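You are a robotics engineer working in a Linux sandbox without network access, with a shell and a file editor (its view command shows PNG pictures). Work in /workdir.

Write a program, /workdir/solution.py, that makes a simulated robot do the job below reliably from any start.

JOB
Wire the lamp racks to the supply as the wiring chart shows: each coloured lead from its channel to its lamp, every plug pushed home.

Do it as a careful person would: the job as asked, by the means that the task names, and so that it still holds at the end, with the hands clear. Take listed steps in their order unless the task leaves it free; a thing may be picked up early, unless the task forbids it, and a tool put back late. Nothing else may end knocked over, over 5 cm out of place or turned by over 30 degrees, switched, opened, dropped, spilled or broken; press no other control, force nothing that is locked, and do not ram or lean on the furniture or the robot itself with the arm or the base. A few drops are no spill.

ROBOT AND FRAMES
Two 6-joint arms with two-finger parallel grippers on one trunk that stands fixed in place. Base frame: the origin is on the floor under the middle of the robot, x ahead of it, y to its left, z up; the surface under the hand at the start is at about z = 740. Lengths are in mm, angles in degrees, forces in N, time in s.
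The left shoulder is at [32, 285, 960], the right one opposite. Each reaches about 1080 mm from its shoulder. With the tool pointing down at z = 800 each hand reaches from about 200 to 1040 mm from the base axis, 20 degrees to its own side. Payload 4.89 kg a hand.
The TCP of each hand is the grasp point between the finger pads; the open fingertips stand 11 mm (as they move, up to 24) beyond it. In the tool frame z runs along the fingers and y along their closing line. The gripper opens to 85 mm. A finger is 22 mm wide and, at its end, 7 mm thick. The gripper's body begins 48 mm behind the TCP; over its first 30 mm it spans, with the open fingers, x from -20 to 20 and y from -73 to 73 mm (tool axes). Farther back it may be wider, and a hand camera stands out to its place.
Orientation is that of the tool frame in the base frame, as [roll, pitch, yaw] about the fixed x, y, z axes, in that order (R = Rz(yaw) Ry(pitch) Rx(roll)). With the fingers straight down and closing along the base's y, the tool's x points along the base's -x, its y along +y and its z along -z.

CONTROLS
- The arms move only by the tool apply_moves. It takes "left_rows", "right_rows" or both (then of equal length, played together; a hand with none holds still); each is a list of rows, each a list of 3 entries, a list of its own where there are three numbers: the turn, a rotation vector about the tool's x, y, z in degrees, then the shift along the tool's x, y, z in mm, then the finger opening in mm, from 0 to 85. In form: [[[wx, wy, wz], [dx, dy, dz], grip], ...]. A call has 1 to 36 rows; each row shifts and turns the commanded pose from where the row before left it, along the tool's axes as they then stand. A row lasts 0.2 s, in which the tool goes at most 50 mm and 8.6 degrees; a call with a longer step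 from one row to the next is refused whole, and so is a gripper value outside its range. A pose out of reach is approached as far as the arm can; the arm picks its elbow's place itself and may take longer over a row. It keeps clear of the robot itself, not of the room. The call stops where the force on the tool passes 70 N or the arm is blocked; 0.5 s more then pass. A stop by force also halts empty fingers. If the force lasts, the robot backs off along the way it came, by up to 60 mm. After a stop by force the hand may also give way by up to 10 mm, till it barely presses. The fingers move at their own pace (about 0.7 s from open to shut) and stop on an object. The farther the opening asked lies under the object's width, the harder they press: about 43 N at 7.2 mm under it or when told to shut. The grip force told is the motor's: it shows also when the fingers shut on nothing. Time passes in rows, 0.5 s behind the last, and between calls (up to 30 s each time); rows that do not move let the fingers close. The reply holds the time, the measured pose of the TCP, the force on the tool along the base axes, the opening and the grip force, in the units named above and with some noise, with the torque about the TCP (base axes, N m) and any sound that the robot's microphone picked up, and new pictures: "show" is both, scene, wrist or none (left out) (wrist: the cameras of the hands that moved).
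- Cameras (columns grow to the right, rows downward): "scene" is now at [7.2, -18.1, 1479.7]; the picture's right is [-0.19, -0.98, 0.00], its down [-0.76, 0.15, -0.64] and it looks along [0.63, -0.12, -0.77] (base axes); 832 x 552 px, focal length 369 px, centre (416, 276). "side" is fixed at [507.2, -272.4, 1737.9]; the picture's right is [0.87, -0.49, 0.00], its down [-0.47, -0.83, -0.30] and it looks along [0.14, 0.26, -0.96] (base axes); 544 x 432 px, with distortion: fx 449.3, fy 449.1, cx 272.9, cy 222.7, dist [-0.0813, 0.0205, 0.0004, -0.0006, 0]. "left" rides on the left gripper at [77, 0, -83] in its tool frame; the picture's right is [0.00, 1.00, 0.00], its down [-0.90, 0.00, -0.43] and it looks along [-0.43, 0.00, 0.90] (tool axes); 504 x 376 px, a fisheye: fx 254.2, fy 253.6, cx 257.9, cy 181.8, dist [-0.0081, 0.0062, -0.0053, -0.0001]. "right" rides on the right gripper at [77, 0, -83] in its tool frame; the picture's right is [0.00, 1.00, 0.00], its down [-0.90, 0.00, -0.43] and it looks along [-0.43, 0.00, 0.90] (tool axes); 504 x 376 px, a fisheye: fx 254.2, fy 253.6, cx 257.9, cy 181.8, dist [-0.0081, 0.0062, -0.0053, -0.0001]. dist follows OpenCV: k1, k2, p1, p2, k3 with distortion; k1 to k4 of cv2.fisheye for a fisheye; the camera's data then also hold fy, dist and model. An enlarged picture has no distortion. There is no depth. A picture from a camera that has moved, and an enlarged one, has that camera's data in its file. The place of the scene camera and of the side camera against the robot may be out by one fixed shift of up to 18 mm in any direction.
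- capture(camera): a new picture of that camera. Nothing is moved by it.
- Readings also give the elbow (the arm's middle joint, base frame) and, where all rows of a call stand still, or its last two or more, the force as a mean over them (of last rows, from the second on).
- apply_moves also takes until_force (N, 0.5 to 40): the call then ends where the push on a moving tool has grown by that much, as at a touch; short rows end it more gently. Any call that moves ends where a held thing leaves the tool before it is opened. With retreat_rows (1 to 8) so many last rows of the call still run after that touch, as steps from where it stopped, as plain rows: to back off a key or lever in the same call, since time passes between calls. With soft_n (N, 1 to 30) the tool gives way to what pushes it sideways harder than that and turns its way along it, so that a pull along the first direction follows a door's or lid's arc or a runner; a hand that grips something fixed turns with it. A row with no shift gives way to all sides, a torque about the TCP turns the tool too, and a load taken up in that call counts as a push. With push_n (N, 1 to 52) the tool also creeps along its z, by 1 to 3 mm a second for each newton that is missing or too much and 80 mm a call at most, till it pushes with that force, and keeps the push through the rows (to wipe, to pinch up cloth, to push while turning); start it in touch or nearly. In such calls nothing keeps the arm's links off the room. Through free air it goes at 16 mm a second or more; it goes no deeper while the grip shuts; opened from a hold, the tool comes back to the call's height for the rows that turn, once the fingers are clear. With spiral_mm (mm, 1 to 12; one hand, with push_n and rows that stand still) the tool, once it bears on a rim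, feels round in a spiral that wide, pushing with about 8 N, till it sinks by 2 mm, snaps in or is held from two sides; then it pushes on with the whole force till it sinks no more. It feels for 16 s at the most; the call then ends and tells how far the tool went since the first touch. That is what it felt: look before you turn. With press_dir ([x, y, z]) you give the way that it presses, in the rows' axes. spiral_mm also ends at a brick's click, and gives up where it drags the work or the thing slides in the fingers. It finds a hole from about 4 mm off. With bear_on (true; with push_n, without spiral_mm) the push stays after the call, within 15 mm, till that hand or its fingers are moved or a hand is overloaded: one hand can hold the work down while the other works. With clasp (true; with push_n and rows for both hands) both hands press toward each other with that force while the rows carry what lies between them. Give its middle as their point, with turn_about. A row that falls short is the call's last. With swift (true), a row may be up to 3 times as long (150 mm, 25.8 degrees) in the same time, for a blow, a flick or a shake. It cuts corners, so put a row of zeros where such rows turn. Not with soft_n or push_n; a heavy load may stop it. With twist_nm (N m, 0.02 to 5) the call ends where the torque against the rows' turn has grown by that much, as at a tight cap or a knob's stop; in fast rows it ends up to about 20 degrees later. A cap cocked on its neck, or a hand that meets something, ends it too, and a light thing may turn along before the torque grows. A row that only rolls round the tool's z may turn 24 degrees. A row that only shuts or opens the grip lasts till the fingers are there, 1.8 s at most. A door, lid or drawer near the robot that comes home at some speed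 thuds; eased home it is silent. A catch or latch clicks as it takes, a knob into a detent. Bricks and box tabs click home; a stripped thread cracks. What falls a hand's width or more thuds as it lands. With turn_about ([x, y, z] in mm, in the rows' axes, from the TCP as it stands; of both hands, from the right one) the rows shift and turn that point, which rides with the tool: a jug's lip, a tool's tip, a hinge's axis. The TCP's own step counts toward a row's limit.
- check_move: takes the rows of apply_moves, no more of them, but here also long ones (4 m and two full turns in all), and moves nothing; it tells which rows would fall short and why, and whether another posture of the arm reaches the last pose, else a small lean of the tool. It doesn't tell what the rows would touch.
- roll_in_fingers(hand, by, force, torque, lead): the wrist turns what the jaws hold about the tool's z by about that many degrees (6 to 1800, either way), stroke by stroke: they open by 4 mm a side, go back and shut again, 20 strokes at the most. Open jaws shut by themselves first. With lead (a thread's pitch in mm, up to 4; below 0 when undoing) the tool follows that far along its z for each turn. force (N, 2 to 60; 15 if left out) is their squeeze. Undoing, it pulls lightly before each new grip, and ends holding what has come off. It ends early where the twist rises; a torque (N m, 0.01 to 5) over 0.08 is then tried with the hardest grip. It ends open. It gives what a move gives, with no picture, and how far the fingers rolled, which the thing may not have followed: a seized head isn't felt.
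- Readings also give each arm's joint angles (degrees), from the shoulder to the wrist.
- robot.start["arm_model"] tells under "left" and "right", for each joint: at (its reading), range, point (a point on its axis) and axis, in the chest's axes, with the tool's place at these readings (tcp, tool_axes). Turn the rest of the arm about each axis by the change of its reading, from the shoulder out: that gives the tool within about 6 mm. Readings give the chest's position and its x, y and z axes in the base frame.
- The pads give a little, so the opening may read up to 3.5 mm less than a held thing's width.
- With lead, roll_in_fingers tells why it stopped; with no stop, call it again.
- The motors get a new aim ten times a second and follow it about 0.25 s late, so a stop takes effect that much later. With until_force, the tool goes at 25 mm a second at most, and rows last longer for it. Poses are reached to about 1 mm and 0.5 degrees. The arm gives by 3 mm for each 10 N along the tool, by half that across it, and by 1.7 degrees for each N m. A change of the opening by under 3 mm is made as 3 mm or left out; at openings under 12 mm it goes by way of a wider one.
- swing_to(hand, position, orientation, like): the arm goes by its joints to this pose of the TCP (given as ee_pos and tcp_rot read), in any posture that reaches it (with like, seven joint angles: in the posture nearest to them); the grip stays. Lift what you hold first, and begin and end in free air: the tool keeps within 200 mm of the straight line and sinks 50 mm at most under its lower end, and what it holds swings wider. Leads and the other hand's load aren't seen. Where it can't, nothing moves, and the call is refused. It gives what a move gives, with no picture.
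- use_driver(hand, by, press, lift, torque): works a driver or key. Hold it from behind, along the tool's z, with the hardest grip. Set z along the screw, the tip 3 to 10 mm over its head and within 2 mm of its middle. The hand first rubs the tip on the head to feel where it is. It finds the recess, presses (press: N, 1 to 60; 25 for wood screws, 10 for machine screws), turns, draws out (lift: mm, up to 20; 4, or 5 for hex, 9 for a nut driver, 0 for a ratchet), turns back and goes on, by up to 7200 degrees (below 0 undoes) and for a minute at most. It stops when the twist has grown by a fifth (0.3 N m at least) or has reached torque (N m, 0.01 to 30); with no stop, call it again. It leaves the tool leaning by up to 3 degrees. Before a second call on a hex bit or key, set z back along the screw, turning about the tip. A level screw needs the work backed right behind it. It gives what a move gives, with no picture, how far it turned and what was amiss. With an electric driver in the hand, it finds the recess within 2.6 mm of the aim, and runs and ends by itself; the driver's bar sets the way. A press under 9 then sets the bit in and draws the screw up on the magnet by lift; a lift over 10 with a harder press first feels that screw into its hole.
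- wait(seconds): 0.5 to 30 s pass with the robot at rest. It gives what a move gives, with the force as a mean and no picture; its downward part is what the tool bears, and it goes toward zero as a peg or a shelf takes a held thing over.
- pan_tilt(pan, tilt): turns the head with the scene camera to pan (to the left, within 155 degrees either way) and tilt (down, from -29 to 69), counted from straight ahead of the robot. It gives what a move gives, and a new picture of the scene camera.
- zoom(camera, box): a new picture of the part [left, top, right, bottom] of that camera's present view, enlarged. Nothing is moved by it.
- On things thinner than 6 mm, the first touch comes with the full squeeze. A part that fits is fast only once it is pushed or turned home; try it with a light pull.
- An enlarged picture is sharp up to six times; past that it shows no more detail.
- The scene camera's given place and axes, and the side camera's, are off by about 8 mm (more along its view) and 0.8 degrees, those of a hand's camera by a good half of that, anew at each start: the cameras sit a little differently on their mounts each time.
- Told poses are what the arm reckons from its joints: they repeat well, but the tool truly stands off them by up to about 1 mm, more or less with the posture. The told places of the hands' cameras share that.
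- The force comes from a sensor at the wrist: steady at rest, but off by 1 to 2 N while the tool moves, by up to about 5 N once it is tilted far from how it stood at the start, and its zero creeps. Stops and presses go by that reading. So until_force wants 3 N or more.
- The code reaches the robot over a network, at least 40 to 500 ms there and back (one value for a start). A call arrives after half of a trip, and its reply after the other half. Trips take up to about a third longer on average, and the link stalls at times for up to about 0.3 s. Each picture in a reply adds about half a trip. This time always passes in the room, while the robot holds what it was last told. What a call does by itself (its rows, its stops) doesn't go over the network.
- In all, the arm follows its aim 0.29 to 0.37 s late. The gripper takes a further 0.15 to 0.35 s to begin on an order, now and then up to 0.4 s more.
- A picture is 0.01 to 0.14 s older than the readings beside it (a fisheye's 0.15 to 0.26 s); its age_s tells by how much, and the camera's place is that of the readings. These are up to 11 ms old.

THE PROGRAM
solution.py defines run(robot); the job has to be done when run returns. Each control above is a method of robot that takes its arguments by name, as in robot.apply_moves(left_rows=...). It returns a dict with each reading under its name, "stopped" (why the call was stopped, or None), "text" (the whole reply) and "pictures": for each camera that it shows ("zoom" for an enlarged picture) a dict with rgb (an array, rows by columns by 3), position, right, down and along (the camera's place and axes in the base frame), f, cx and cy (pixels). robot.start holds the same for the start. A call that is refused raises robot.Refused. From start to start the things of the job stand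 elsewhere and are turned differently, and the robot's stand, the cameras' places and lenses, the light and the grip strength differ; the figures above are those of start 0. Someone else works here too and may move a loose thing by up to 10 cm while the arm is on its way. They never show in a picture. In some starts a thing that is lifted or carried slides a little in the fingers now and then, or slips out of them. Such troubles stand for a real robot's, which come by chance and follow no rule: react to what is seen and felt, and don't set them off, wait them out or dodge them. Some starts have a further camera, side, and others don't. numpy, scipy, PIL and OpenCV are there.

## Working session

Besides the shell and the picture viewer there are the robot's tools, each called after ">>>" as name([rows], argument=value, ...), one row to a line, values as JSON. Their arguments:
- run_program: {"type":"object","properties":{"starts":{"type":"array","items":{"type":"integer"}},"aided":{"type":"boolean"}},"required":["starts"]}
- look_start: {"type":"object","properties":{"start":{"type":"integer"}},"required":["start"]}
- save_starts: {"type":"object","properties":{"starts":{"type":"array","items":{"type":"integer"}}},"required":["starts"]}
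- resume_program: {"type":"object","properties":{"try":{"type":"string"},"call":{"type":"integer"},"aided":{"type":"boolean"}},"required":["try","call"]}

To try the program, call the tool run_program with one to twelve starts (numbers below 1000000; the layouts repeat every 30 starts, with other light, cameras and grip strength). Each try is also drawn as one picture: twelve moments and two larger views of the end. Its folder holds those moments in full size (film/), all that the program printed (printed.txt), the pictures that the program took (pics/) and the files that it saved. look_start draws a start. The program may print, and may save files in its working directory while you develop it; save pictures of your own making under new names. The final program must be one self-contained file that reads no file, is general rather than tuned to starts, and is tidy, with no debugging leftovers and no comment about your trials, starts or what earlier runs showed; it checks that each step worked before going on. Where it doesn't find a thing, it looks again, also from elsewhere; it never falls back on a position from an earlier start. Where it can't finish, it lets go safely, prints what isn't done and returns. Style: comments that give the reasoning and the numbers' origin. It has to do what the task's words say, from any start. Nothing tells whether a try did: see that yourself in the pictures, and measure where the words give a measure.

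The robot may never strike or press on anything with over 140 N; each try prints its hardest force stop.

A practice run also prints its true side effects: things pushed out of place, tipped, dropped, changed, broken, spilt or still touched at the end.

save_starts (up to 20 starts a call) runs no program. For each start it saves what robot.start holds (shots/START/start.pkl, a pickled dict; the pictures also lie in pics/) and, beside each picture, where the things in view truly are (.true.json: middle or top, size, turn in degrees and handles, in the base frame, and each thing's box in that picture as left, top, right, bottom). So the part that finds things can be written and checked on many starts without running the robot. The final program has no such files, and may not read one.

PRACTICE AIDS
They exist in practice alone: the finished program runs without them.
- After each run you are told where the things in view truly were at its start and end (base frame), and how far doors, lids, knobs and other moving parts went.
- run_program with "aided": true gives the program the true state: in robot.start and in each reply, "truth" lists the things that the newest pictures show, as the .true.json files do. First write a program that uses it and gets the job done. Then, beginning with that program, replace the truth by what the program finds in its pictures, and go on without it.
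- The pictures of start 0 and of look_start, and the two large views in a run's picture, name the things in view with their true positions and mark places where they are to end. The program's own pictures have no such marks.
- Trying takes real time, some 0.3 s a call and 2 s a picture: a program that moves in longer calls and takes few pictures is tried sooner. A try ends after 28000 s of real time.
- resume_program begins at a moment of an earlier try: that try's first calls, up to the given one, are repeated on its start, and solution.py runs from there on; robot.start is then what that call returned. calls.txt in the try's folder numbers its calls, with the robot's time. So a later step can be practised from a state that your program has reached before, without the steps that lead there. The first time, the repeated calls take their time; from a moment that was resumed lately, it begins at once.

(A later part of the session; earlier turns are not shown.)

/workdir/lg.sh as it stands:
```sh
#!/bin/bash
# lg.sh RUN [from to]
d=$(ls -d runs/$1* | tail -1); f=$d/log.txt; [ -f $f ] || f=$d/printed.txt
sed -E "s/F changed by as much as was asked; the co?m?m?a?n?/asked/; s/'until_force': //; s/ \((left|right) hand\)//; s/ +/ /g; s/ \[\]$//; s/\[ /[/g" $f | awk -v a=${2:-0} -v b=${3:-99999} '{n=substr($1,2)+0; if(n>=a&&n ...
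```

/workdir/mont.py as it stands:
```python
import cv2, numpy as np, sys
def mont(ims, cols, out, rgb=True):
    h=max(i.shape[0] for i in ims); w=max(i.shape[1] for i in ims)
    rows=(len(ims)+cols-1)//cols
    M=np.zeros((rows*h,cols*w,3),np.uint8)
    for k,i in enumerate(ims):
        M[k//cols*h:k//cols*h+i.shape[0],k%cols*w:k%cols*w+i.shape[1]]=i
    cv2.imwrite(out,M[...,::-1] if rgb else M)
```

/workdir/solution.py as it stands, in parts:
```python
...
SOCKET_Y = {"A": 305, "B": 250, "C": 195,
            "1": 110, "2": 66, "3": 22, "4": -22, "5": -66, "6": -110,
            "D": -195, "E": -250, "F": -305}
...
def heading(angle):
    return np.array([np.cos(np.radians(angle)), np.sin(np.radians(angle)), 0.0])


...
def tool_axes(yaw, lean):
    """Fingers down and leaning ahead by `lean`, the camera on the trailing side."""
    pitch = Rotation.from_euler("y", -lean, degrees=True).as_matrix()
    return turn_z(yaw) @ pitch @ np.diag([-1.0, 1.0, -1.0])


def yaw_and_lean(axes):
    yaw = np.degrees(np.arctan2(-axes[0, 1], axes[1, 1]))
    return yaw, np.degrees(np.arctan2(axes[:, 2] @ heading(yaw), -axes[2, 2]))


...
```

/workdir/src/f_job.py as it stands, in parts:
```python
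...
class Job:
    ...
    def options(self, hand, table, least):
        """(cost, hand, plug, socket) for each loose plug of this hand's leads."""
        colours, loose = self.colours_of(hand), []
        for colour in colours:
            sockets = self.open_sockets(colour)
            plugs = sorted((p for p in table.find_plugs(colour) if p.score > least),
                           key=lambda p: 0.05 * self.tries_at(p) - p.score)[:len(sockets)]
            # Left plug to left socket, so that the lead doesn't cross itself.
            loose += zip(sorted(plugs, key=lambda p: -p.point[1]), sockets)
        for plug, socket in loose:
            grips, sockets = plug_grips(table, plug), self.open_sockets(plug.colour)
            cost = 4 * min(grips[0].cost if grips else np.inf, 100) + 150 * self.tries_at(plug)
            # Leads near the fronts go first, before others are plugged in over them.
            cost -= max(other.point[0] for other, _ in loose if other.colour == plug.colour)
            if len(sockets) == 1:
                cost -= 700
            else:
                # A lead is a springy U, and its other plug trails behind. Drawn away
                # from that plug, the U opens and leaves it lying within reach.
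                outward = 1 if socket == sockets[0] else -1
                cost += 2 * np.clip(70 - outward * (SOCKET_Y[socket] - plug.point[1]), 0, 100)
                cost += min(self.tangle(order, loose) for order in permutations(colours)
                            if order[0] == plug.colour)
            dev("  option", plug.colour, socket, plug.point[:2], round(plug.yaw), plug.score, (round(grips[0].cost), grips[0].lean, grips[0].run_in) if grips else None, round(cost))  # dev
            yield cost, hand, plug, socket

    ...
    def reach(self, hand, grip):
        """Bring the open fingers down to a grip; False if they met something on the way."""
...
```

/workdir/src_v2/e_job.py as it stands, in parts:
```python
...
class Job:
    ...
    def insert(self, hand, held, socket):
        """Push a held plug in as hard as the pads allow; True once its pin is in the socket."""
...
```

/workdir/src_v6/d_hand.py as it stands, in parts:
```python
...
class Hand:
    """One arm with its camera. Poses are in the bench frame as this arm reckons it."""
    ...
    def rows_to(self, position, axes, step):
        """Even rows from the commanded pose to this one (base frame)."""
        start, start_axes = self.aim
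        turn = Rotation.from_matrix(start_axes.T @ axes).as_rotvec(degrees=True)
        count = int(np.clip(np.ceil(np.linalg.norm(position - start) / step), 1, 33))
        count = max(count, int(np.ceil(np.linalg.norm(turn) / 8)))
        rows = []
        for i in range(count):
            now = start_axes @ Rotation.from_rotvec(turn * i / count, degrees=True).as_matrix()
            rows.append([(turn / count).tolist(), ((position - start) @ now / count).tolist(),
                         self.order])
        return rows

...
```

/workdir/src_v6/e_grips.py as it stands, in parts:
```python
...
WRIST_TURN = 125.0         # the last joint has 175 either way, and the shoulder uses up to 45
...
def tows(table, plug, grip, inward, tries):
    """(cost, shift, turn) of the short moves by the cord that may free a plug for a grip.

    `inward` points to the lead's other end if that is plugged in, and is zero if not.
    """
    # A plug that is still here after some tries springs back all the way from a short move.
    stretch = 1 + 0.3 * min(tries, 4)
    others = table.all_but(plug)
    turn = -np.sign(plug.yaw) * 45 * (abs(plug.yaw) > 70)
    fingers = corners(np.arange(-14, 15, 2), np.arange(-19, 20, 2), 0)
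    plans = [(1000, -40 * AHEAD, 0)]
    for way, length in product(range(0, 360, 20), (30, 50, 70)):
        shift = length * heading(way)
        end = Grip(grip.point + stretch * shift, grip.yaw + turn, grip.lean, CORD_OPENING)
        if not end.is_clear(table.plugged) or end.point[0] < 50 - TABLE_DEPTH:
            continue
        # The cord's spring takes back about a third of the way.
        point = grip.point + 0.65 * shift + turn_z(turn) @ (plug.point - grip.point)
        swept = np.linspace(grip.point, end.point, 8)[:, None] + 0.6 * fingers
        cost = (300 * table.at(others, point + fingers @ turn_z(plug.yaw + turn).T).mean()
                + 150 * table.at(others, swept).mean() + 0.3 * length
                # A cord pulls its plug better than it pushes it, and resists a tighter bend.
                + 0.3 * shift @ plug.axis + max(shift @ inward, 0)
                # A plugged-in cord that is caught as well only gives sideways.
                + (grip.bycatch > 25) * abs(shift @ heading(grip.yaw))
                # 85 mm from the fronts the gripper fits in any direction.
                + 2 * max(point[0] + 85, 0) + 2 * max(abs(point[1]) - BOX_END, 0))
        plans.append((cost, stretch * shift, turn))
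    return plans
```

```bash
cd /workdir && W=190 ./lg.sh 032_start117 262 425 | grep -v "option\|====\|touch" ; python3 show.py 032_start117 close 262 415
```

```text
[262|679s] move r [-22.3 -66.4 68.7] aim [-12.1 -66.4 68.5] F [-2.4 -1.2 -0.5] op 12.9 ASTRAY {27.929999999999996} st 24: asked ['heard: snap']
[262|679s] pushed 27.93 [12. 0. -0.7] [-2.4 -1.2 -0.5] True
[268|694s] close [-55.5 -30.9 6.5] 42.88 [0.92, 0.63]
[268|694s] grips [] tows [21, 22, 23] tries 0
[268|694s] tow [-96.2 -66.3 2. ] 6.88 0 27.7 0.0 by [-53.6 45. 0. ] -0.0 aside [-6.1 34.5 0. ]
[275|712s] move r [-125. -41.6 27. ] aim [-150.1 -21.4 27.5] F [-1.2 -0.7 -0.4] op 3.1 ASTRAY {7.0} st 11: asked
[277|720s] forked
[277|720s] towed 6.4
[279|731s] move r [-79.5 -10.3 205.6] aim [-70. -8.2 240. ] F [-1.2 -0.8 -1.1] op 29.1 ASTRAY {5} st 30: asked
[286|746s] close [-116. 7.8 6.5] 84.08 [1.0, 0.71]
[286|746s] grips [(11, 12, 25), (12, 12, 15), (14, 12, 0), (15, 12, 35)] tows [8, 12, 15] tries 0
[293|760s] down [-116. 7.8 6.7] 84.72 -3.1 0.63
[293|760s] down again [-116.8 7.1 6.5] 89.48 -0.09 0.5
[295|764s] grip 12.9 40.1
[297|779s] move r [-89. -235.7 92.5] aim [-80. -305. 95.7] F [-0.7 3.1 -2.6] op 12.9 ASTRAY {7.0} st 27: asked
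[305|804s] move r [-68.9 -301.4 200. ] aim [-69.9 -300.3 200. ] F [-0.9 -0.2 -0.7] op 85.1 {} ['heard: thud']
[308|809s] close [-79.8 -268.4 6.5] 152.53 [0.82, 0.63]
[308|809s] grips [] tows [14, 18, 19] tries 0
[308|809s] tow [-48.9 -282.1 2. ] 0.0 22 19.46 0.0 by [-38.3 -32.1 0. ] -45.0 aside [-6.1 -34.5 0. ]
[315|828s] towed 6.4
[321|847s] close [-70.8 -317.4 6.5] -164.67 [0.63, 0.53]
[321|847s] grips [] tows [7, 8, 8] tries 0
[321|847s] tow [-47.6 -311.1 2. ] 15.33 22 15.0 0.0 by [-50. 0. 0.] 45.0 aside [-17.5 30.3 0. ]
[328|865s] towed 12.9
[334|885s] close [-113.5 -307. 6.5] -174.82 [1.0, 0.55]
[334|885s] grips [] tows [0, 2, 4] tries 0
[334|885s] tow [-89.6 -304.9 2. ] 5.18 0 15.0 0.0 by [5.2 -29.5 0. ] 45.0 aside [6.1 -34.5 0. ]
[341|902s] towed 12.0
[347|921s] close [-99.8 -346.5 6.5] -156.28 [1.0, 0.63]
[347|921s] grips [] tows [1, 4, 4] tries 0
[347|921s] tow [-77.8 -336.8 2. ] 23.72 0 15.0 0.0 by [-23. 19.3 0. ] 45.0 aside [-17.5 30.3 0. ]
[354|939s] towed 7.6
[360|959s] close [-120.7 -330. 6.5] -163.86 [1.0, 0.68]
[360|959s] grips [] tows [1, 4, 4] tries 0
[360|959s] tow [-97.6 -323.3 2. ] 16.14 0 15.0 0.0 by [-30. 0. 0.] 45.0 aside [-17.5 30.3 0. ]
[367|976s] towed 8.1
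[373|996s] close [-139.2 -331.1 6.5] -164.85 [1.0, 0.66]
[373|996s] grips [] tows [1, 4, 4] tries 1
[373|996s] tow [-106.6 -321.4 2. ] 23.15 0 15.0 0.0 by [19.5 33.8 0. ] 45.0 aside [-17.5 30.3 0. ]
[380|1014s] towed 2.5
[386|1034s] close [-114.7 -306.3 6.5] -158.4 [1.0, 0.61]
[386|1034s] grips [] tows [0, 4, 4] tries 1
[386|1034s] tow [-92.4 -297.4 2. ] 0.0 0 23.71 0.0 by [32.5 -56.3 0. ] 45.0 aside [6.1 -34.5 0. ]
[393|1053s] towed 8.1
[399|1072s] close [-78.4 -369.4 6.5] -127.08 [1.0, 0.68]
[399|1072s] grips [] tows [11, 12, 13] tries 0
[399|1072s] tow [-58.3 -342. 2. ] 56.92 22 15.0 0.0 by [-53.6 45. 0. ] 45.0 aside [-26.8 22.5 0. ]
[406|1092s] towed 6.7
[412|1113s] close [-146.5 -314.3 6.6] -121.25 [1.0, 0.71]
[412|1113s] grips [(12, 12, -25), (12, 12, 25), (16, 12, -15), (16, 12, -35)] tows [3, 4, 5] tries 1
[419|1126s] down [-146.1 -314. 8.1] -121.38 -7.98 0.92
[420|1129s] grip 12.9 39.5
[425|1142s] before [-3.7 0. 19.3] moved [0.1 0.6 0.1] -0.53 -0.84 0.71 hole [0. 0.3 0. ] 0.93
runs/032_start117 11
```

View /workdir/v/a.png

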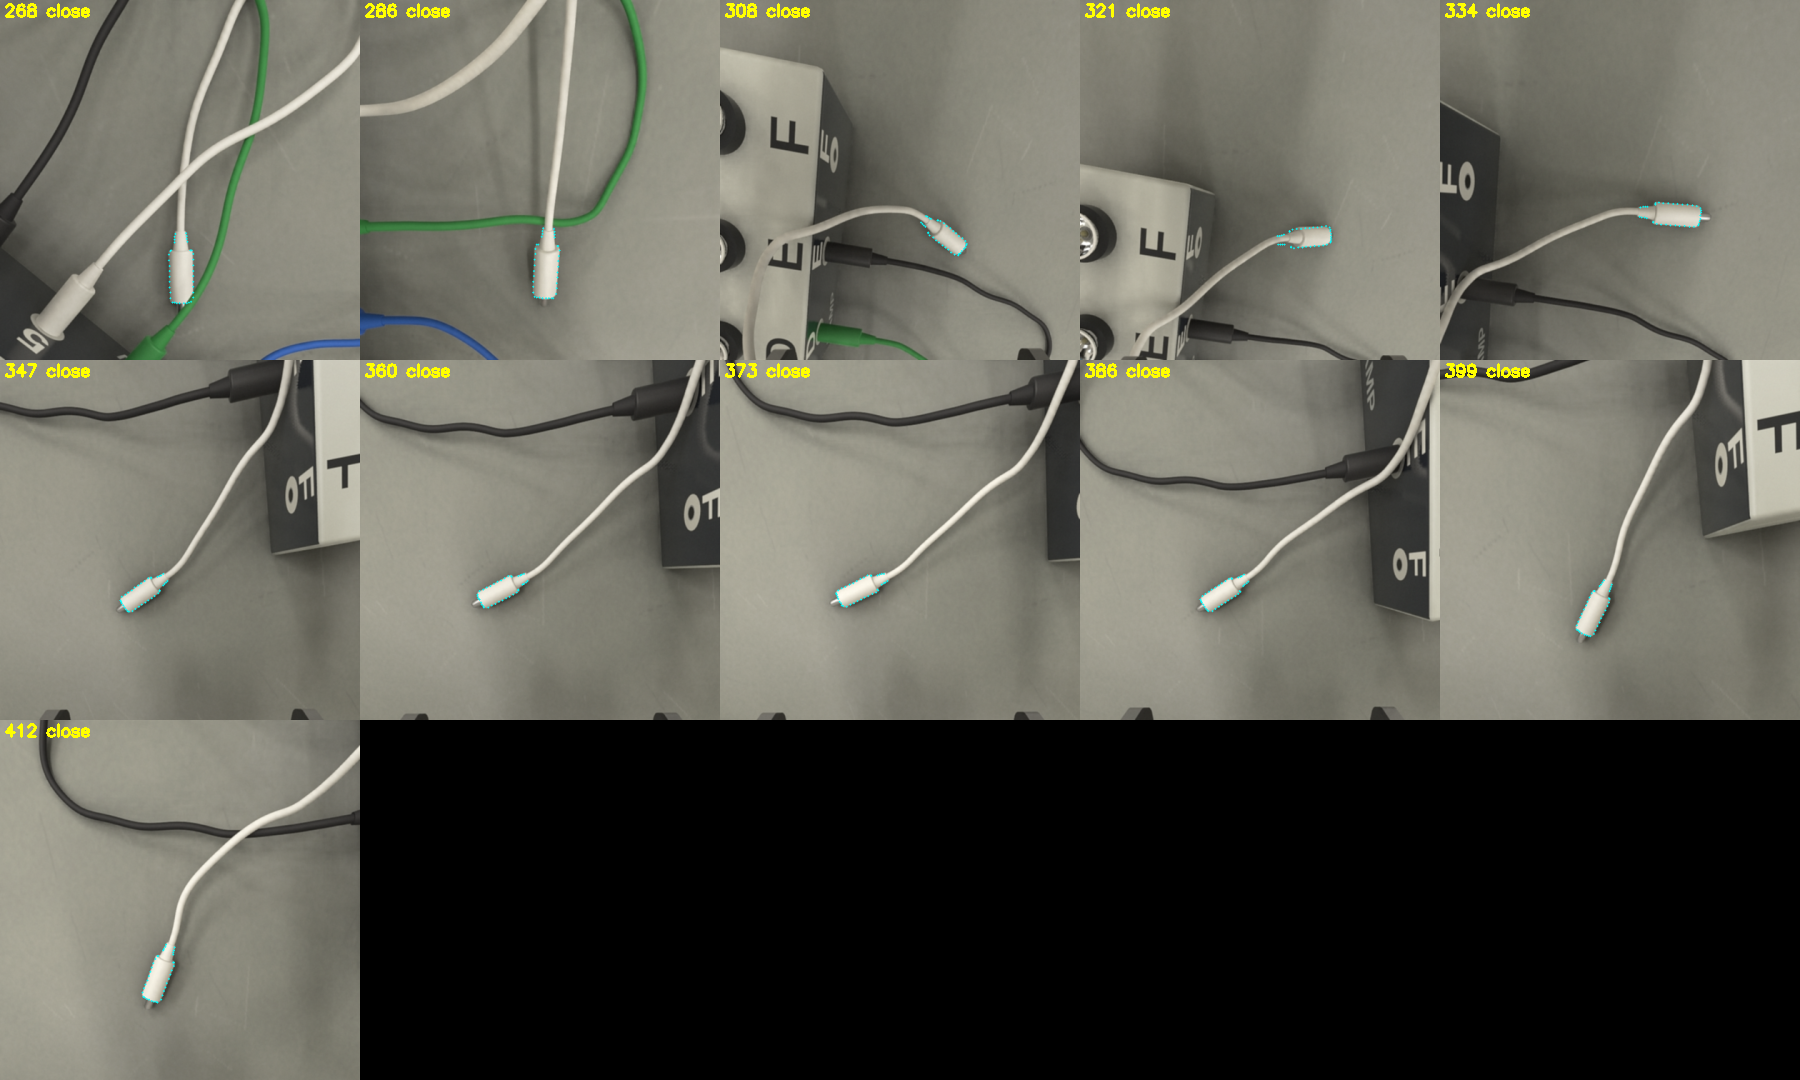

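```bash
cd /workdir && W=170 ./lg.sh 032_start112 140 186 | grep -v "option\|====\|touch\|grips" ; W=170 ./lg.sh 032_start112 322 410 | grep -v "option\|====\|touch\|grips"; python3 show.py 032_start112 close 140 186; cp v/a.png v/b.png; python3 show.py 032_start112 close 322 410; python3 -c "
import cv2,numpy as np
a=cv2.imread('/workdir/v/b.png');b=cv2.imread('/workdir/v/a.png')
w=1500;f=lambda i:cv2.resize(i,(w,int(i.shape[0]*w/i.shape[1])))
cv2.imwrite('/workdir/v/a.png',np.vstack([f(a),f(b)]))"
```

```text
[140|311s] move r [-22.9 -65.8 67.1] aim [-15.1 -66. 67.6] F [-2.4 1.1 2. ] op 12.8 ASTRAY {17.99} st 21: asked ['heard: snap']
[140|311s] pushed 17.99 [13.6 -0.2 0.9] [-2.4 1.1 2. ] True
[146|326s] close [-60.8 -12.1 6.5] 62.3 [1.0, 0.66]
[146|326s] tow [-81.3 -51.1 2. ] 62.3 22 15.0 0.0 by [-70. 0. 0.] -0.0 aside [-32.9 12. 0. ]
[150|334s] towed 15.5
[156|352s] close [-54.7 -9.2 6.5] 65.2 [0.97, 0.66]
[156|352s] tow [-89.4 -74.3 2. ] 23.2 22 27.7 0.0 by [-61.1 22.2 0. ] -0.0 aside [-17.5 30.3 0. ]
[163|367s] move r [-102.9 -75.4 28.8] aim [-158.8 -56. 29.4] F [3.1 0.5 2.5] op 3.2 ASTRAY {7.0} st 4: asked
[165|371s] forked
[165|371s] towed 7.2
[171|389s] close
[171|389s] tow [-76.7 -63.7 2. ] 14.0 0 27.7 0.0 by [-65.8 23.9 0. ] -0.0 aside [-17.5 30.3 0. ]
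[178|404s] move r [-78.5 -62.9 25.9] aim [-142.5 -40. 27. ] F [1.4 -0.7 0.4] op 2.8 ASTRAY {7.0} st 3: asked
[180|407s] forked
[180|407s] towed 6.8
[327|777s] close
[327|777s] tow [-73.3 -58.1 2. ] 12.0 0 27.7 0.0 by [-69.7 58.5 0. ] -0.0 aside [-6.1 34.5 0. ]
[334|792s] move r [-74.8 -56.4 25.8] aim [-142.6 0.2 27.4] F [5.1 -1.6 1. ] op 3.2 ASTRAY {7.0} st 3: asked
[336|797s] forked
[336|797s] towed 8.0
[346|820s] close [-18.5 1.4 6.5] 42.14 [1.0, 0.74]
[346|820s] tow [-102.7 -75.5 2. ] 44.14 0 27.0 0.0 by [-85.5 31.1 0. ] -0.0 aside [-26.8 22.5 0. ]
[353|837s] move r [-163.6 -52.2 26.3] aim [-187.7 -44.2 27.1] F [2.8 0. 0.9] op 2.8 ASTRAY {7.0} st 17: asked
[355|840s] move r [-166.6 -49.6 27.1] aim [-190.1 -30.8 25.6] F [6.1 -0.2 1.6] op 7.5 ASTRAY {7.0} st 4: asked
[355|840s] forked
[355|840s] towed 7.5
[357|853s] move r [-71.5 -46.1 236.3] aim [-70. -50.5 240. ] F [-0.5 0.6 -0.3] op 29.5 ASTRAY {5}
[361|859s] close [-49.9 1.4 6.5] 52.3 [0.97, 0.71]
[361|859s] tow [-124.4 -84.6 2. ] 46.3 0 27.0 0.0 by [-80. 0. 0.] -0.0 aside [-26.8 22.5 0. ]
[368|875s] move r [-170.8 -86.5 26.7] aim [-204.1 -85.3 27. ] F [2.8 -1. 1.4] op 2.8 ASTRAY {7.0} st 12: asked
[370|879s] move r [-175.2 -81.6 27.5] aim [-197.7 -63.2 26.6] F [3.9 -1.6 1.5] op 6.8 ASTRAY {7.0} st 4: asked
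[370|879s] forked
[370|879s] towed 6.8
[376|898s] close [-55. -15.8 6.5] 45.53 [0.92, 0.63]
[376|898s] tow [-85.8 -47.2 2. ] 15.53 22 39.7 0.0 by [-101.9 85.5 0. ] -0.0 aside [-17.5 30.3 0. ]
[383|914s] move r [-99.7 -45.1 27.3] aim [-196.5 35.5 29.2] F [2.9 -1.5 2.3] op 3.2 ASTRAY {7.0} st 4: asked
[385|918s] move r [-112.7 -24.2 26.5] aim [-117.5 -14.6 27.1] F [0.7 0.4 1.3] op 7.2 ASTRAY {7.0} st 8: asked
[385|918s] forked
[385|918s] towed 7.2
[393|938s] close [-50.9 3.6 6.5] 49.1 [0.97, 0.71]
[393|938s] tow [-121.8 -85.2 2. ] 65.1 0 27.0 0.0 by [-144.7 52.7 0. ] -0.0 aside [-32.9 12. 0. ]
[400|955s] move r [-170.1 -67.4 26.4] aim [-266.9 -32.5 27.4] F [2.8 -1.4 0.8] op 2.8 ASTRAY {7.0} st 13: asked
[402|958s] move r [-172.9 -66.3 26.6] aim [-202.9 -55.2 25.6] F [4.4 -2.8 1.1] op 5.2 ASTRAY {7.0} st 4: asked
[402|958s] forked
[402|958s] towed 5.2
[404|971s] move r [-69.2 -66.6 236. ] aim [-70. -66.6 240. ] F [0.2 0.4 -0.2] op 29.2 ASTRAY {5}
[408|977s] close [-72.9 9.5 6.5] 60.12 [1.0, 0.68]
runs/032_start112 3
runs/032_start112 6
```

View /workdir/v/a.png

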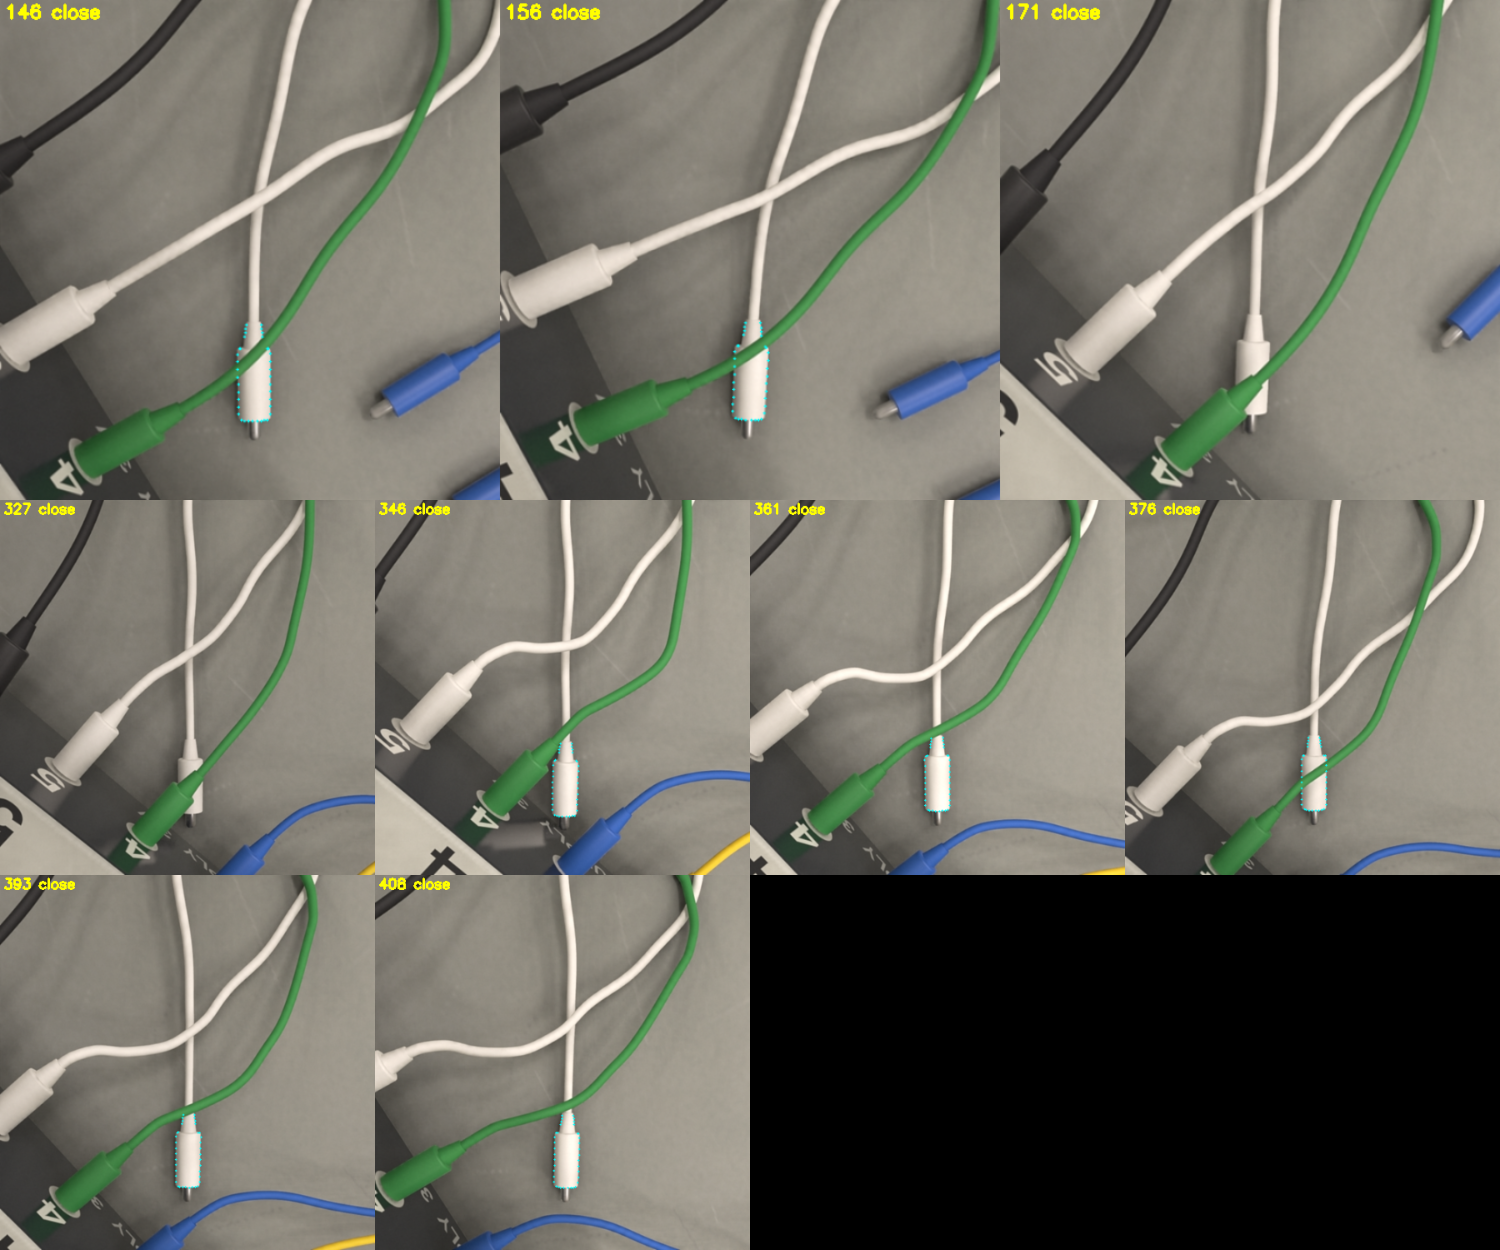

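```bash
cd /workdir && cat > t19.py <<'E'
import glob,re,sys,numpy as np
Y={"A":305,"B":250,"C":195,"1":110,"2":66,"3":22,"4":-22,"5":-66,"6":-110,"D":-195,"E":-250,"F":-305}
CH=dict(red="A1",yellow="C2",blue="B3",green="4D",white="5F",black="6E")
rows=[]
for r in sorted(sum((glob.glob('runs/'+x+'*') for x in sys.argv[1:]),[])):
    opts={}; first={}; cur=None; att={}
    for l in open(r+'/log.txt'):
        m=re.search(r'option (\w+) (\w) \[\s*(\S+)\s+(\S+)\s*\] (\S+) (\S+) (None|\(.*\)) (\S+)',l)
        if m: opts[m[1],m[2]]=(float(m[3]),float(m[4]),m[7],m[8])
        m=re.search(r'===== (\w+) (\w)',l)
        if m:
            cur=m[1],m[2]; att.setdefault(m[1],[]).append([m[2],dict(opts),''])
        if cur and ' tow [' in l: att[cur[0]][-1][2]+='T'
        if cur and 'pushed' in l: att[cur[0]][-1][2]+='+'
    for c,A in att.items():
        k=next((i for i,a in enumerate(A) if '+' in a[2]),None)
        if k is None: continue
        s,o,_=A[k]; s2=CH[c].replace(s,''); out=(1 if s==CH[c][0] else -1)*(Y[s]-o[c,s][1])
        alt=o.get((c,s2)); out2=(1 if s2==CH[c][0] else -1)*(Y[s2]-alt[1]) if alt else None
        rows.append((out,r[5:],c,s,k,len(A)-k-2,o[c,s],out2,alt))
rows.sort(key=lambda r:r[0])
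for r in rows:
    if r[0]<45 or r[5]>1: print(round(r[0]),*r[1:4],'before',r[4],'after',r[5],r[6],'| alt',r[7] and round(r[7]),r[8])
for lo,hi in ((-999,0),(0,30),(30,60),(60,90),(90,130),(130,180),(180,999)):
    a=[r for r in rows if lo<=r[0]<hi]; print(lo,hi,len(a),np.mean([r[5] for r in a]).round(2) if a else '',np.mean([r[4] for r in a]).round(2) if a else '')
E
python3 t19.py 020 021 025 032
```

```text
-158 025_start75 white 5 before 0 after 1 (-111.2, 91.5, '(19, 12, 25)', '335') | alt 277 (-60.2, -28.0, '(93, 12, -15)', '432')
-124 021_start53 white 5 before 0 after 5 (-70.5, 57.5, '(9, 12, -15)', '290') | alt 309 (-53.8, 3.8, '(64, 12, -45)', '308')
-123 032_start113 white 5 before 0 after 6 (-69.5, 57.2, '(15, 12, -25)', '314') | alt 309 (-53.2, 3.8, '(72, 12, -45)', '341')
-103 020_start11 yellow C before 1 after 1 (-139.2, 297.8, '(0, 12, 0)', '339') | alt 180 (-160.0, 246.0, '(17, 12, -15)', '357')
-99 032_start117 white 5 before 0 after 10 (-79.0, 33.0, '(6, 12, 0)', '295') | alt 282 (-72.8, -23.2, '(68, 12, -45)', '343')
-62 025_start64 white 5 before 0 after 2 (-135.5, -4.0, '(0, 12, 0)', '318') | alt 248 (-118.5, -57.5, '(69, 12, 35)', '395')
-20 021_start59 blue 3 before 0 after 5 (-76.2, 2.2, '(2, 12, 0)', '205') | alt 171 (-16.8, 79.0, 'None', '417')
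-19 025_start82 white 5 before 0 after 9 (-57.8, -47.0, '(0, 12, 0)', '236') | alt 258 (-60.8, -47.0, '(0, 12, 0)', '61')
-18 032_start112 white 5 before 0 after 8 (-58.5, -47.8, '(0, 12, 0)', '235') | alt 258 (-61.5, -47.0, '(0, 12, 0)', '62')
-18 020_start25 green D before 1 after 2 (-145.2, -213.0, '(0, 12, 0)', '248') | alt 14 (-72.5, -36.2, '(77, 22, 15)', '491')
-11 021_start38 blue 3 before 1 after 0 (-47.5, 11.2, '(0, 12, 0)', '209') | alt 188 (-67.5, 62.0, '(10, 12, -15)', '238')
-7 020_start27 green D before 0 after 1 (-111.0, -202.2, '(0, 12, 0)', '266') | alt 133 (-139.8, -154.8, '(69, 12, 0)', '388')
-2 020_start12 green D before 1 after 2 (-131.2, -197.5, '(44, 12, -45)', '396') | alt 13 (-73.5, -34.8, '(69, 22, 15)', '465')
-1 025_start76 white 5 before 1 after 0 (-118.2, -64.8, '(30, 12, -45)', '354') | alt 64 (-92.0, -241.2, '(72, 12, -15)', '394')
1 032_start95 blue 3 before 0 after 0 (-97.0, 22.8, '(0, 12, 0)', '224') | alt 172 (-86.0, 77.8, '(130, 12, -45)', '486')
1 020_start5 blue 3 before 0 after 0 (-96.8, 23.0, '(0, 12, 0)', '224') | alt 172 (-86.0, 78.2, '(134, 12, -45)', '486')
3 025_start60 blue 3 before 0 after 1 (-72.5, 25.2, '(12, 12, -25)', '228') | alt 174 (-47.0, 76.2, 'None', '447')
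4 020_start23 green D before 2 after 0 (-103.8, -191.5, '(28, 12, 25)', '331') | alt 18 (-83.8, -40.2, '(15, 12, 25)', '396')
4 025_start76 green D before 0 after 0 (-138.5, -191.5, '(1, 12, 0)', '276') | alt 133 (-160.2, -154.8, '(121, 12, 35)', '538')
7 020_start25 red A before 1 after 1 (-80.0, 297.8, '(0, 12, 0)', '148') | alt 6 (-22.2, 116.2, 'None', '550')
8 020_start27 red 1 before 0 after 1 (-35.0, 118.0, '(0, 12, 0)', '149') | alt 129 (-25.0, 176.0, 'None', '425')
10 025_start75 red 1 before 0 after 2 (-100.0, 120.0, '(0, 12, 0)', '213') | alt 124 (-93.2, 180.5, '(164, 12, 0)', '493')
12 021_start55 red 1 before 0 after 0 (-99.0, 122.0, '(14, 12, 15)', '270') | alt 136 (-100.5, 169.2, '(153, 12, -15)', '499')
14 032_start117 red 1 before 0 after 1 (-58.0, 123.8, '(0, 12, 0)', '168') | alt 126 (-55.8, 179.5, '(153, 12, 0)', '456')
19 032_start99 red 1 before 0 after 0 (-109.8, 129.2, '(0, 12, 0)', '211') | alt 128 (-140.0, 176.5, '(155, 12, 35)', '510')
20 021_start51 red 1 before 0 after 0 (-166.0, 130.2, '(3, 12, 0)', '271') | alt 133 (-158.2, 171.8, '(34, 12, -45)', '293')
21 032_start111 red 1 before 0 after 0 (-166.0, 131.0, '(4, 12, 0)', '274') | alt 130 (-158.0, 174.5, '(33, 12, -45)', '290')
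22 020_start14 red 1 before 0 after 9 (-73.2, 131.8, '(0, 12, 0)', '156') | alt 120 (-59.0, 185.5, '(108, 12, -45)', '459')
22 020_start6 red 1 before 0 after 5 (-97.5, 131.8, '(0, 12, 0)', '194') | alt 119 (-112.5, 185.8, '(158, 12, 35)', '498')
22 021_start44 red 1 before 0 after 1 (-73.5, 132.0, '(0, 12, 0)', '154') | alt 119 (-58.0, 185.8, '(113, 12, -45)', '458')
25 021_start33 red 1 before 0 after 0 (-116.2, 135.0, '(13, 12, 15)', '257') | alt 116 (-130.0, 189.0, '(93, 12, -45)', '487')
29 025_start62 red 1 before 0 after 0 (-115.5, 139.2, '(0, 12, 0)', '197') | alt 116 (-134.8, 188.8, '(44, 12, -45)', '290')
31 025_start73 red 1 before 0 after 0 (-113.0, 141.2, '(0, 12, 0)', '190') | alt 120 (-146.0, 185.5, '(52, 12, 35)', '321')
36 025_start67 black E before 0 after 0 (-44.5, -214.5, '(4, 12, 0)', '131') | alt 55 (-70.8, -164.8, '(28, 12, -35)', '187')
37 032_start107 red 1 before 0 after 1 (-61.5, 147.2, '(0, 12, 0)', '110') | alt 105 (-45.0, 200.2, '(42, 12, -35)', '214')
44 032_start100 red 1 before 0 after 0 (-134.0, 153.5, '(15, 12, 15)', '224') | alt 112 (-112.5, 192.5, '(41, 12, -25)', '277')
44 020_start10 red 1 before 0 after 2 (-134.0, 153.8, '(10, 12, 15)', '206') | alt 112 (-113.0, 193.2, '(68, 12, -35)', '386')
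45 025_start84 red 1 before 0 after 2 (-75.0, 155.0, '(0, 12, 0)', '115') | alt 95 (-65.2, 210.0, '(20, 12, -25)', '146')
88 020_start5 green 4 before 0 after 2 (-160.0, -109.5, '(7, 12, -15)', '178') | alt 30 (-150.2, -164.5, '(22, 12, 25)', '317')
96 032_start107 green 4 before 0 after 2 (-160.2, -118.5, '(35, 12, 0)', '493') | alt 23 (-175.5, -172.0, '(14, 12, 15)', '503')
107 032_start99 green 4 before 0 after 2 (-149.8, -129.0, '(0, 12, 0)', '342') | alt 14 (-170.8, -180.8, '(20, 12, -35)', '532')
112 020_start18 black 6 before 0 after 2 (-91.5, -221.8, '(0, 12, 0)', '78') | alt -26 (-78.2, -276.0, '(13, 12, 15)', '321')
115 025_start89 red A before 0 after 2 (-148.0, 189.8, '(7, 12, 15)', '148') | alt 32 (-120.8, 141.8, '(0, 12, 0)', '197')
118 020_start18 green D before 1 after 3 (-56.0, -77.5, '(0, 12, 0)', '56') | alt -2 (-76.0, -19.5, '(0, 12, 0)', '201')
127 021_start50 black 6 before 0 after 4 (-55.8, -237.2, '(0, 12, 0)', '50') | alt -43 (-49.8, -293.0, '(0, 12, 0)', '250')
128 021_start51 green 4 before 3 after 2 (-219.0, -150.2, '(0, 12, 0)', '148') | alt 10 (-148.5, -184.8, '(18, 12, 15)', '488')
142 021_start33 blue B before 1 after 2 (-105.0, 107.5, '(0, 12, 0)', '92') | alt 28 (-92.2, 50.0, '(8, 12, -15)', '208')
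151 025_start64 red A before 0 after 4 (-81.8, 153.8, '(0, 12, 0)', '82') | alt 44 (-82.0, 154.0, '(0, 12, 0)', '120')
177 020_start9 red A before 0 after 3 (-109.5, 128.0, '(0, 12, 0)', '110') | alt 19 (-110.0, 129.0, '(0, 12, 0)', '212')
208 025_start80 red A before 0 after 2 (-203.5, 96.8, '(12, 12, -15)', '231') | alt -27 (-183.0, 83.2, '(39, 12, -45)', '532')
228 025_start76 blue B before 0 after 2 (-99.8, 22.0, '(0, 12, 0)', '100') | alt 0 (-99.5, 22.2, '(0, 12, 0)', '651')
255 021_start50 white F before 0 after 3 (-65.2, -50.0, '(0, 12, 0)', '65') | alt -84 (-104.0, 17.8, '(0, 12, 0)', '265')
-999 0 14 3.71 0.36
0 30 18 1.17 0.17
30 60 9 0.89 0.11
60 90 21 0.24 0.1
90 130 54 0.37 0.07
130 180 78 0.21 0.06
180 999 88 0.22 0.07
```

```bash
cd /workdir && python3 - <<'E'
def sub(f,a,b,n=1):
    s=open(f).read(); assert s.count(a)==n,(f,a,s.count(a)); open(f,'w').write(s.replace(a,b))
c='src/c_leads.py'; d='src/d_hand.py'; e='src/e_grips.py'; f='src/f_job.py'
sub(f,'''            # Left plug to left socket, so that the lead doesn't cross itself.
            loose += zip(sorted(plugs, key=lambda p: -p.point[1]), sockets)
''','''            # Left plug to left socket, so that the lead doesn't cross itself.
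            # If only one plug shows, it may be either.
            loose += zip(2 * sorted(plugs, key=lambda p: -p.point[1]), sockets)
''')
sub(f,'''                # from that plug, the U opens and leaves it lying within reach.
                outward = 1 if socket == sockets[0] else -1
                cost += 2 * np.clip(70 - outward * (SOCKET_Y[socket] - plug.point[1]), 0, 100)
''','''                # from that plug, the U opens and leaves it lying within reach. Drawn
                # across it, the lead traps that plug, which is worse than a tow now.
                outward = (SOCKET_Y[socket] - plug.point[1]) * (1 if socket == sockets[0] else -1)
                cost += np.interp(outward, (-60, 0, 70), (450, 140, 0))
''')
sub(e,'''    turn = -np.sign(plug.yaw) * 45 * (abs(plug.yaw) > 70)
''','''    turn = -np.sign(plug.yaw) * 45 * (abs(plug.yaw) > 70)
    # A mere turn springs back; a plug that points at the robot is swung round on its cord.
    swing = heading(plug.yaw + 2 * turn) * (abs(plug.yaw) > WRIST_TURN)
''')
sub(e,'''                + 0.3 * shift @ plug.axis + max(shift @ inward, 0)
''','''                + 0.3 * shift @ plug.axis + max(shift @ inward, 0) - 1.5 * shift @ swing
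''')
sub(d,'''        turn = Rotation.from_matrix(start_axes.T @ axes).as_rotvec(degrees=True)
''','''        turn = Rotation.from_matrix(start_axes.T @ axes).as_rotvec(degrees=True)
        # The wrist can't pass a yaw of 180 degrees, so it may have to go the long way round.
        swing = yaw_and_lean(axes)[0] - yaw_and_lean(start_axes)[0]
        if abs(swing) > 150 and swing * (start_axes @ turn)[2] < 0:
            turn *= 1 - 360 / np.linalg.norm(turn)
''')
E
python3 build.py final && python3 - <<'E'
import sys; sys.path.insert(0,'/workdir')
import solution as S, numpy as np
from scipy.spatial.transform import Rotation as R
h=S.Hand.__new__(S.Hand); h.order=85; worst=0; lean=0; n=0; low=1
rng=np.random.default_rng(0)
for _ in range(3000):
    a,b=rng.uniform(-125,125,2); 
    if rng.random()<.3: b=np.clip(a-180*np.sign(a),-125,125)
    A=S.tool_axes(a,rng.choice([-8,0,12,22,35])); B=S.tool_axes(b,rng.choice([-8,0,12,22])); h.aim=(np.zeros(3),A)
    rows=h.rows_to(np.array([100.,50,0]),B,45); M=A; p=np.zeros(3)
    for w,d,g in rows:
        p=p+M@d; M=M@R.from_rotvec(w,degrees=True).as_matrix(); worst=max(worst,abs(S.yaw_and_lean(M)[0])); low=min(low,-M[2,2]); assert np.linalg.norm(w)<8.01
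    assert np.allclose(M,B,atol=1e-6) and np.allclose(p,[100,50,0]); n=max(n,len(rows))
print(worst,n,np.degrees(np.arccos(low)))
E
python3 build.py resume 032_start117 303
```

```text
1441 lines
125.00000000000011 31 40.802758405195334
state of call 302 of [25, 49, 68, 91, 104, 123, 146, 166, 186, 205, 224, 243, 264, 282, 302, 317, 330, 343, 356, 369, 382, 395, 408, 429]
1526 lines
```

```bash
cd /workdir && python3 build.py resume 032_start117 302
```

```text
state of call 302 of [25, 49, 68, 91, 104, 123, 146, 166, 186, 205, 224, 243, 264, 282, 302, 317, 330, 343, 356, 369, 382, 395, 408, 429]
1526 lines
```

>>> resume_program(try="032_start117", call=302)

```text
start 117: the program ran to its end; ended at 998 s after 71 calls; force stops 0; side effects: none; picture: runs/033_start117/film.png
truly, at the start (base frame, mm): red lead middle [661.0, 138.0, 743.0]; red plug middle [775.0, 160.0, 746.0], turned -93.0 degrees; red plug middle [772.0, 104.0, 746.0], turned -93.0 degrees; yellow lead middle [665.0, 274.0, 743.0]; yellow plug middle [779.0, 258.0, 746.0], turned -112.0 degrees; yellow plug middle [759.0, 206.0, 746.0], turned -112.0 degrees; blue lead middle [566.0, 2.0, 744.0]; blue plug middle [678.0, 43.0, 746.0], turned -84.0 degrees; blue plug middle [677.0, -22.0, 746.0], turned -85.0 degrees; green lead middle [608.0, -254.0, 743.0]; green plug middle [692.0, -174.0, 746.0], turned -61.0 degrees; green plug middle [719.0, -223.0, 746.0], turned -61.0 degrees; white lead middle [641.0, -25.0, 743.0]; white plug middle [751.0, 12.0, 746.0], turned -85.0 degrees; white plug middle [755.0, -44.0, 746.0], turned -86.0 degrees; black lead middle [670.0, -345.0, 743.0]
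truly, at the end (base frame, mm): red lead middle [716.0, 187.0, 766.0]; red plug middle [816.0, 285.0, 788.0], turned -90.0 degrees; red plug middle [816.0, 90.0, 788.0], turned -90.0 degrees; yellow lead middle [709.0, 113.0, 765.0]; yellow plug middle [816.0, 175.0, 788.0], turned -90.0 degrees; yellow plug middle [816.0, 46.0, 788.0], turned -90.0 degrees; blue lead middle [721.0, 118.0, 772.0]; blue plug middle [816.0, 230.0, 788.0], turned -90.0 degrees; blue plug middle [816.0, 2.0, 788.0], turned -90.0 degrees; green lead middle [717.0, -111.0, 765.0]; green plug middle [815.0, -42.0, 788.0], turned -92.0 degrees; green plug middle [816.0, -215.0, 788.0], turned -91.0 degrees; white lead middle [782.0, -235.0, 821.0]; white plug middle [815.0, -87.0, 788.0], turned -87.0 degrees; white plug middle [815.0, -325.0, 789.0], turned 116.0 degrees; black lead middle [750.0, -249.0, 799.0]
[]
```

```bash
cd /workdir && python3 sm.py 033; W=190 ./lg.sh 033 300 400 | grep -v "option\|====\|touch"; python3 show.py 033 close,check,before
```

```text
033_start117 [373|998s] sq (40.4, 40.4) []
    whiF@306:T whiF@319:r+upp
    gaps first 5:0.8 F:inf | last 4:0.5 5:0.7 F:1.1 | n 23
[305|804s] move r [-70.3 -300.7 201.7] aim [-69.9 -300.3 200. ] F [-1. -0.1 -0.4] op 85.1 {} ['heard: thud']
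[308|809s] close [-74.3 -262.1 6.5] 147.05 [0.87, 0.58]
[308|809s] grips [] tows [18, 19] tries 0
[308|809s] tow [-54.1 -275.1 2. ] -2.95 22 27.7 0.0 by [-35. 60.6 0. ] -45.0 aside [-6.1 34.5 0. ]
[315|829s] towed 12.9
[321|849s] close [-111.9 -200.7 6.5] 118.73 [0.84, 0.63]
[321|849s] grips [(15, 12, 15), (15, 12, 25), (19, 12, 35), (25, 22, 15)] tows [19, 21, 22] tries 0
[328|862s] down [-111.9 -200.9 6.1] 118.82 0.36 0.86
[329|865s] grip 12.9 40.4
[333|877s] before [-4.3 0. 21.6] moved [-0. 0.6 0.1] 0.06 -0.45 0.74 hole [0. 0. -0.1] 0.93
[335|885s] move r [-21.6 -305.4 68.4] aim [-12.3 -305.6 68.4] F [-27.1 -0.5 2.4] op 12.9 ASTRAY {27.58} ['heard: snap']
[335|885s] pushed 27.58 [13.6 0.6 -1. ] [-27.1 -0.5 2.4] True
[337|892s] move r [-28.7 -304.2 114.5] aim [-70. -305.3 240. ] F [-2.3 1.3 -2.9] op 19.3 ASTRAY {5} st 11: asked
[342|906s] check A -0.1 0 2 1.0 hole 0.5
[342|906s] check B -0.23 1 2 1.0 hole 0.46
[342|906s] check C 0.0 0 2 1.0 hole 0.14
[344|910s] check 1 0.02 0 1 1.0 hole 0.5
[344|910s] check 2 -0.02 0 1 1.0 hole 0.0
[344|910s] check 3 -0.1 0 2 1.0 hole 0.49
[347|919s] check 4 0.37 -2 1 1.0 hole 0.51
[347|919s] check 5 0.75 3 0 1.0 hole -0.05
[347|919s] press [9.5 0.4 -0.1] 3.3 -0.23 1.0
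[352|934s] move r [-42.7 -66.4 62.9] aim [-13.7 -66. 62.6] F [-4.6 -0.7 2.9] op 7.6 ASTRAY {40} st 15: asked
[352|934s] pressed [-42.7 -66.4 62.9] [-4.6 -0.7 2.9] False
[356|947s] check D 0.11 -1 2 0.84 hole 0.54
[356|947s] check E 0.11 2 1 0.89 hole 0.5
[356|947s] check F inf 2 -1 0.5 hole 0.23
[356|947s] press [9.5 -1.6 0.5] 1.52 -0.81 0.5
[361|963s] move r [-41.9 -304.6 61.6] aim [-13.7 -305. 62.6] F [-4.6 -2.2 3.1] op 7.6 ASTRAY {40} st 16: asked
[361|963s] pressed [-41.9 -304.6 61.6] [-4.6 -2.2 3.1] False
[366|980s] check A 0.22 0 1 1.0 hole 0.51
[366|980s] check B -0.09 0 2 1.0 hole 0.46
[366|980s] check C 0.16 0 1 1.0 hole 0.18
[368|984s] check 1 0.05 0 1 1.0 hole 0.51
[368|984s] check 2 -0.03 0 1 1.0 hole 0.05
[368|984s] check 3 -0.04 0 2 1.0 hole 0.48
[371|994s] check 4 0.5 -2 1 1.0 hole 0.5
[371|994s] check 5 0.67 2 1 1.0 hole -0.05
[371|994s] check 6 -0.07 1 2 1.0 hole 0.47
[373|998s] check D 0.02 -1 2 0.95 hole 0.55
[373|998s] check E 0.24 3 0 0.89 hole 0.49
[373|998s] check F 1.06 0 -1 0.79 hole -0.05
runs/033_start117 11
```

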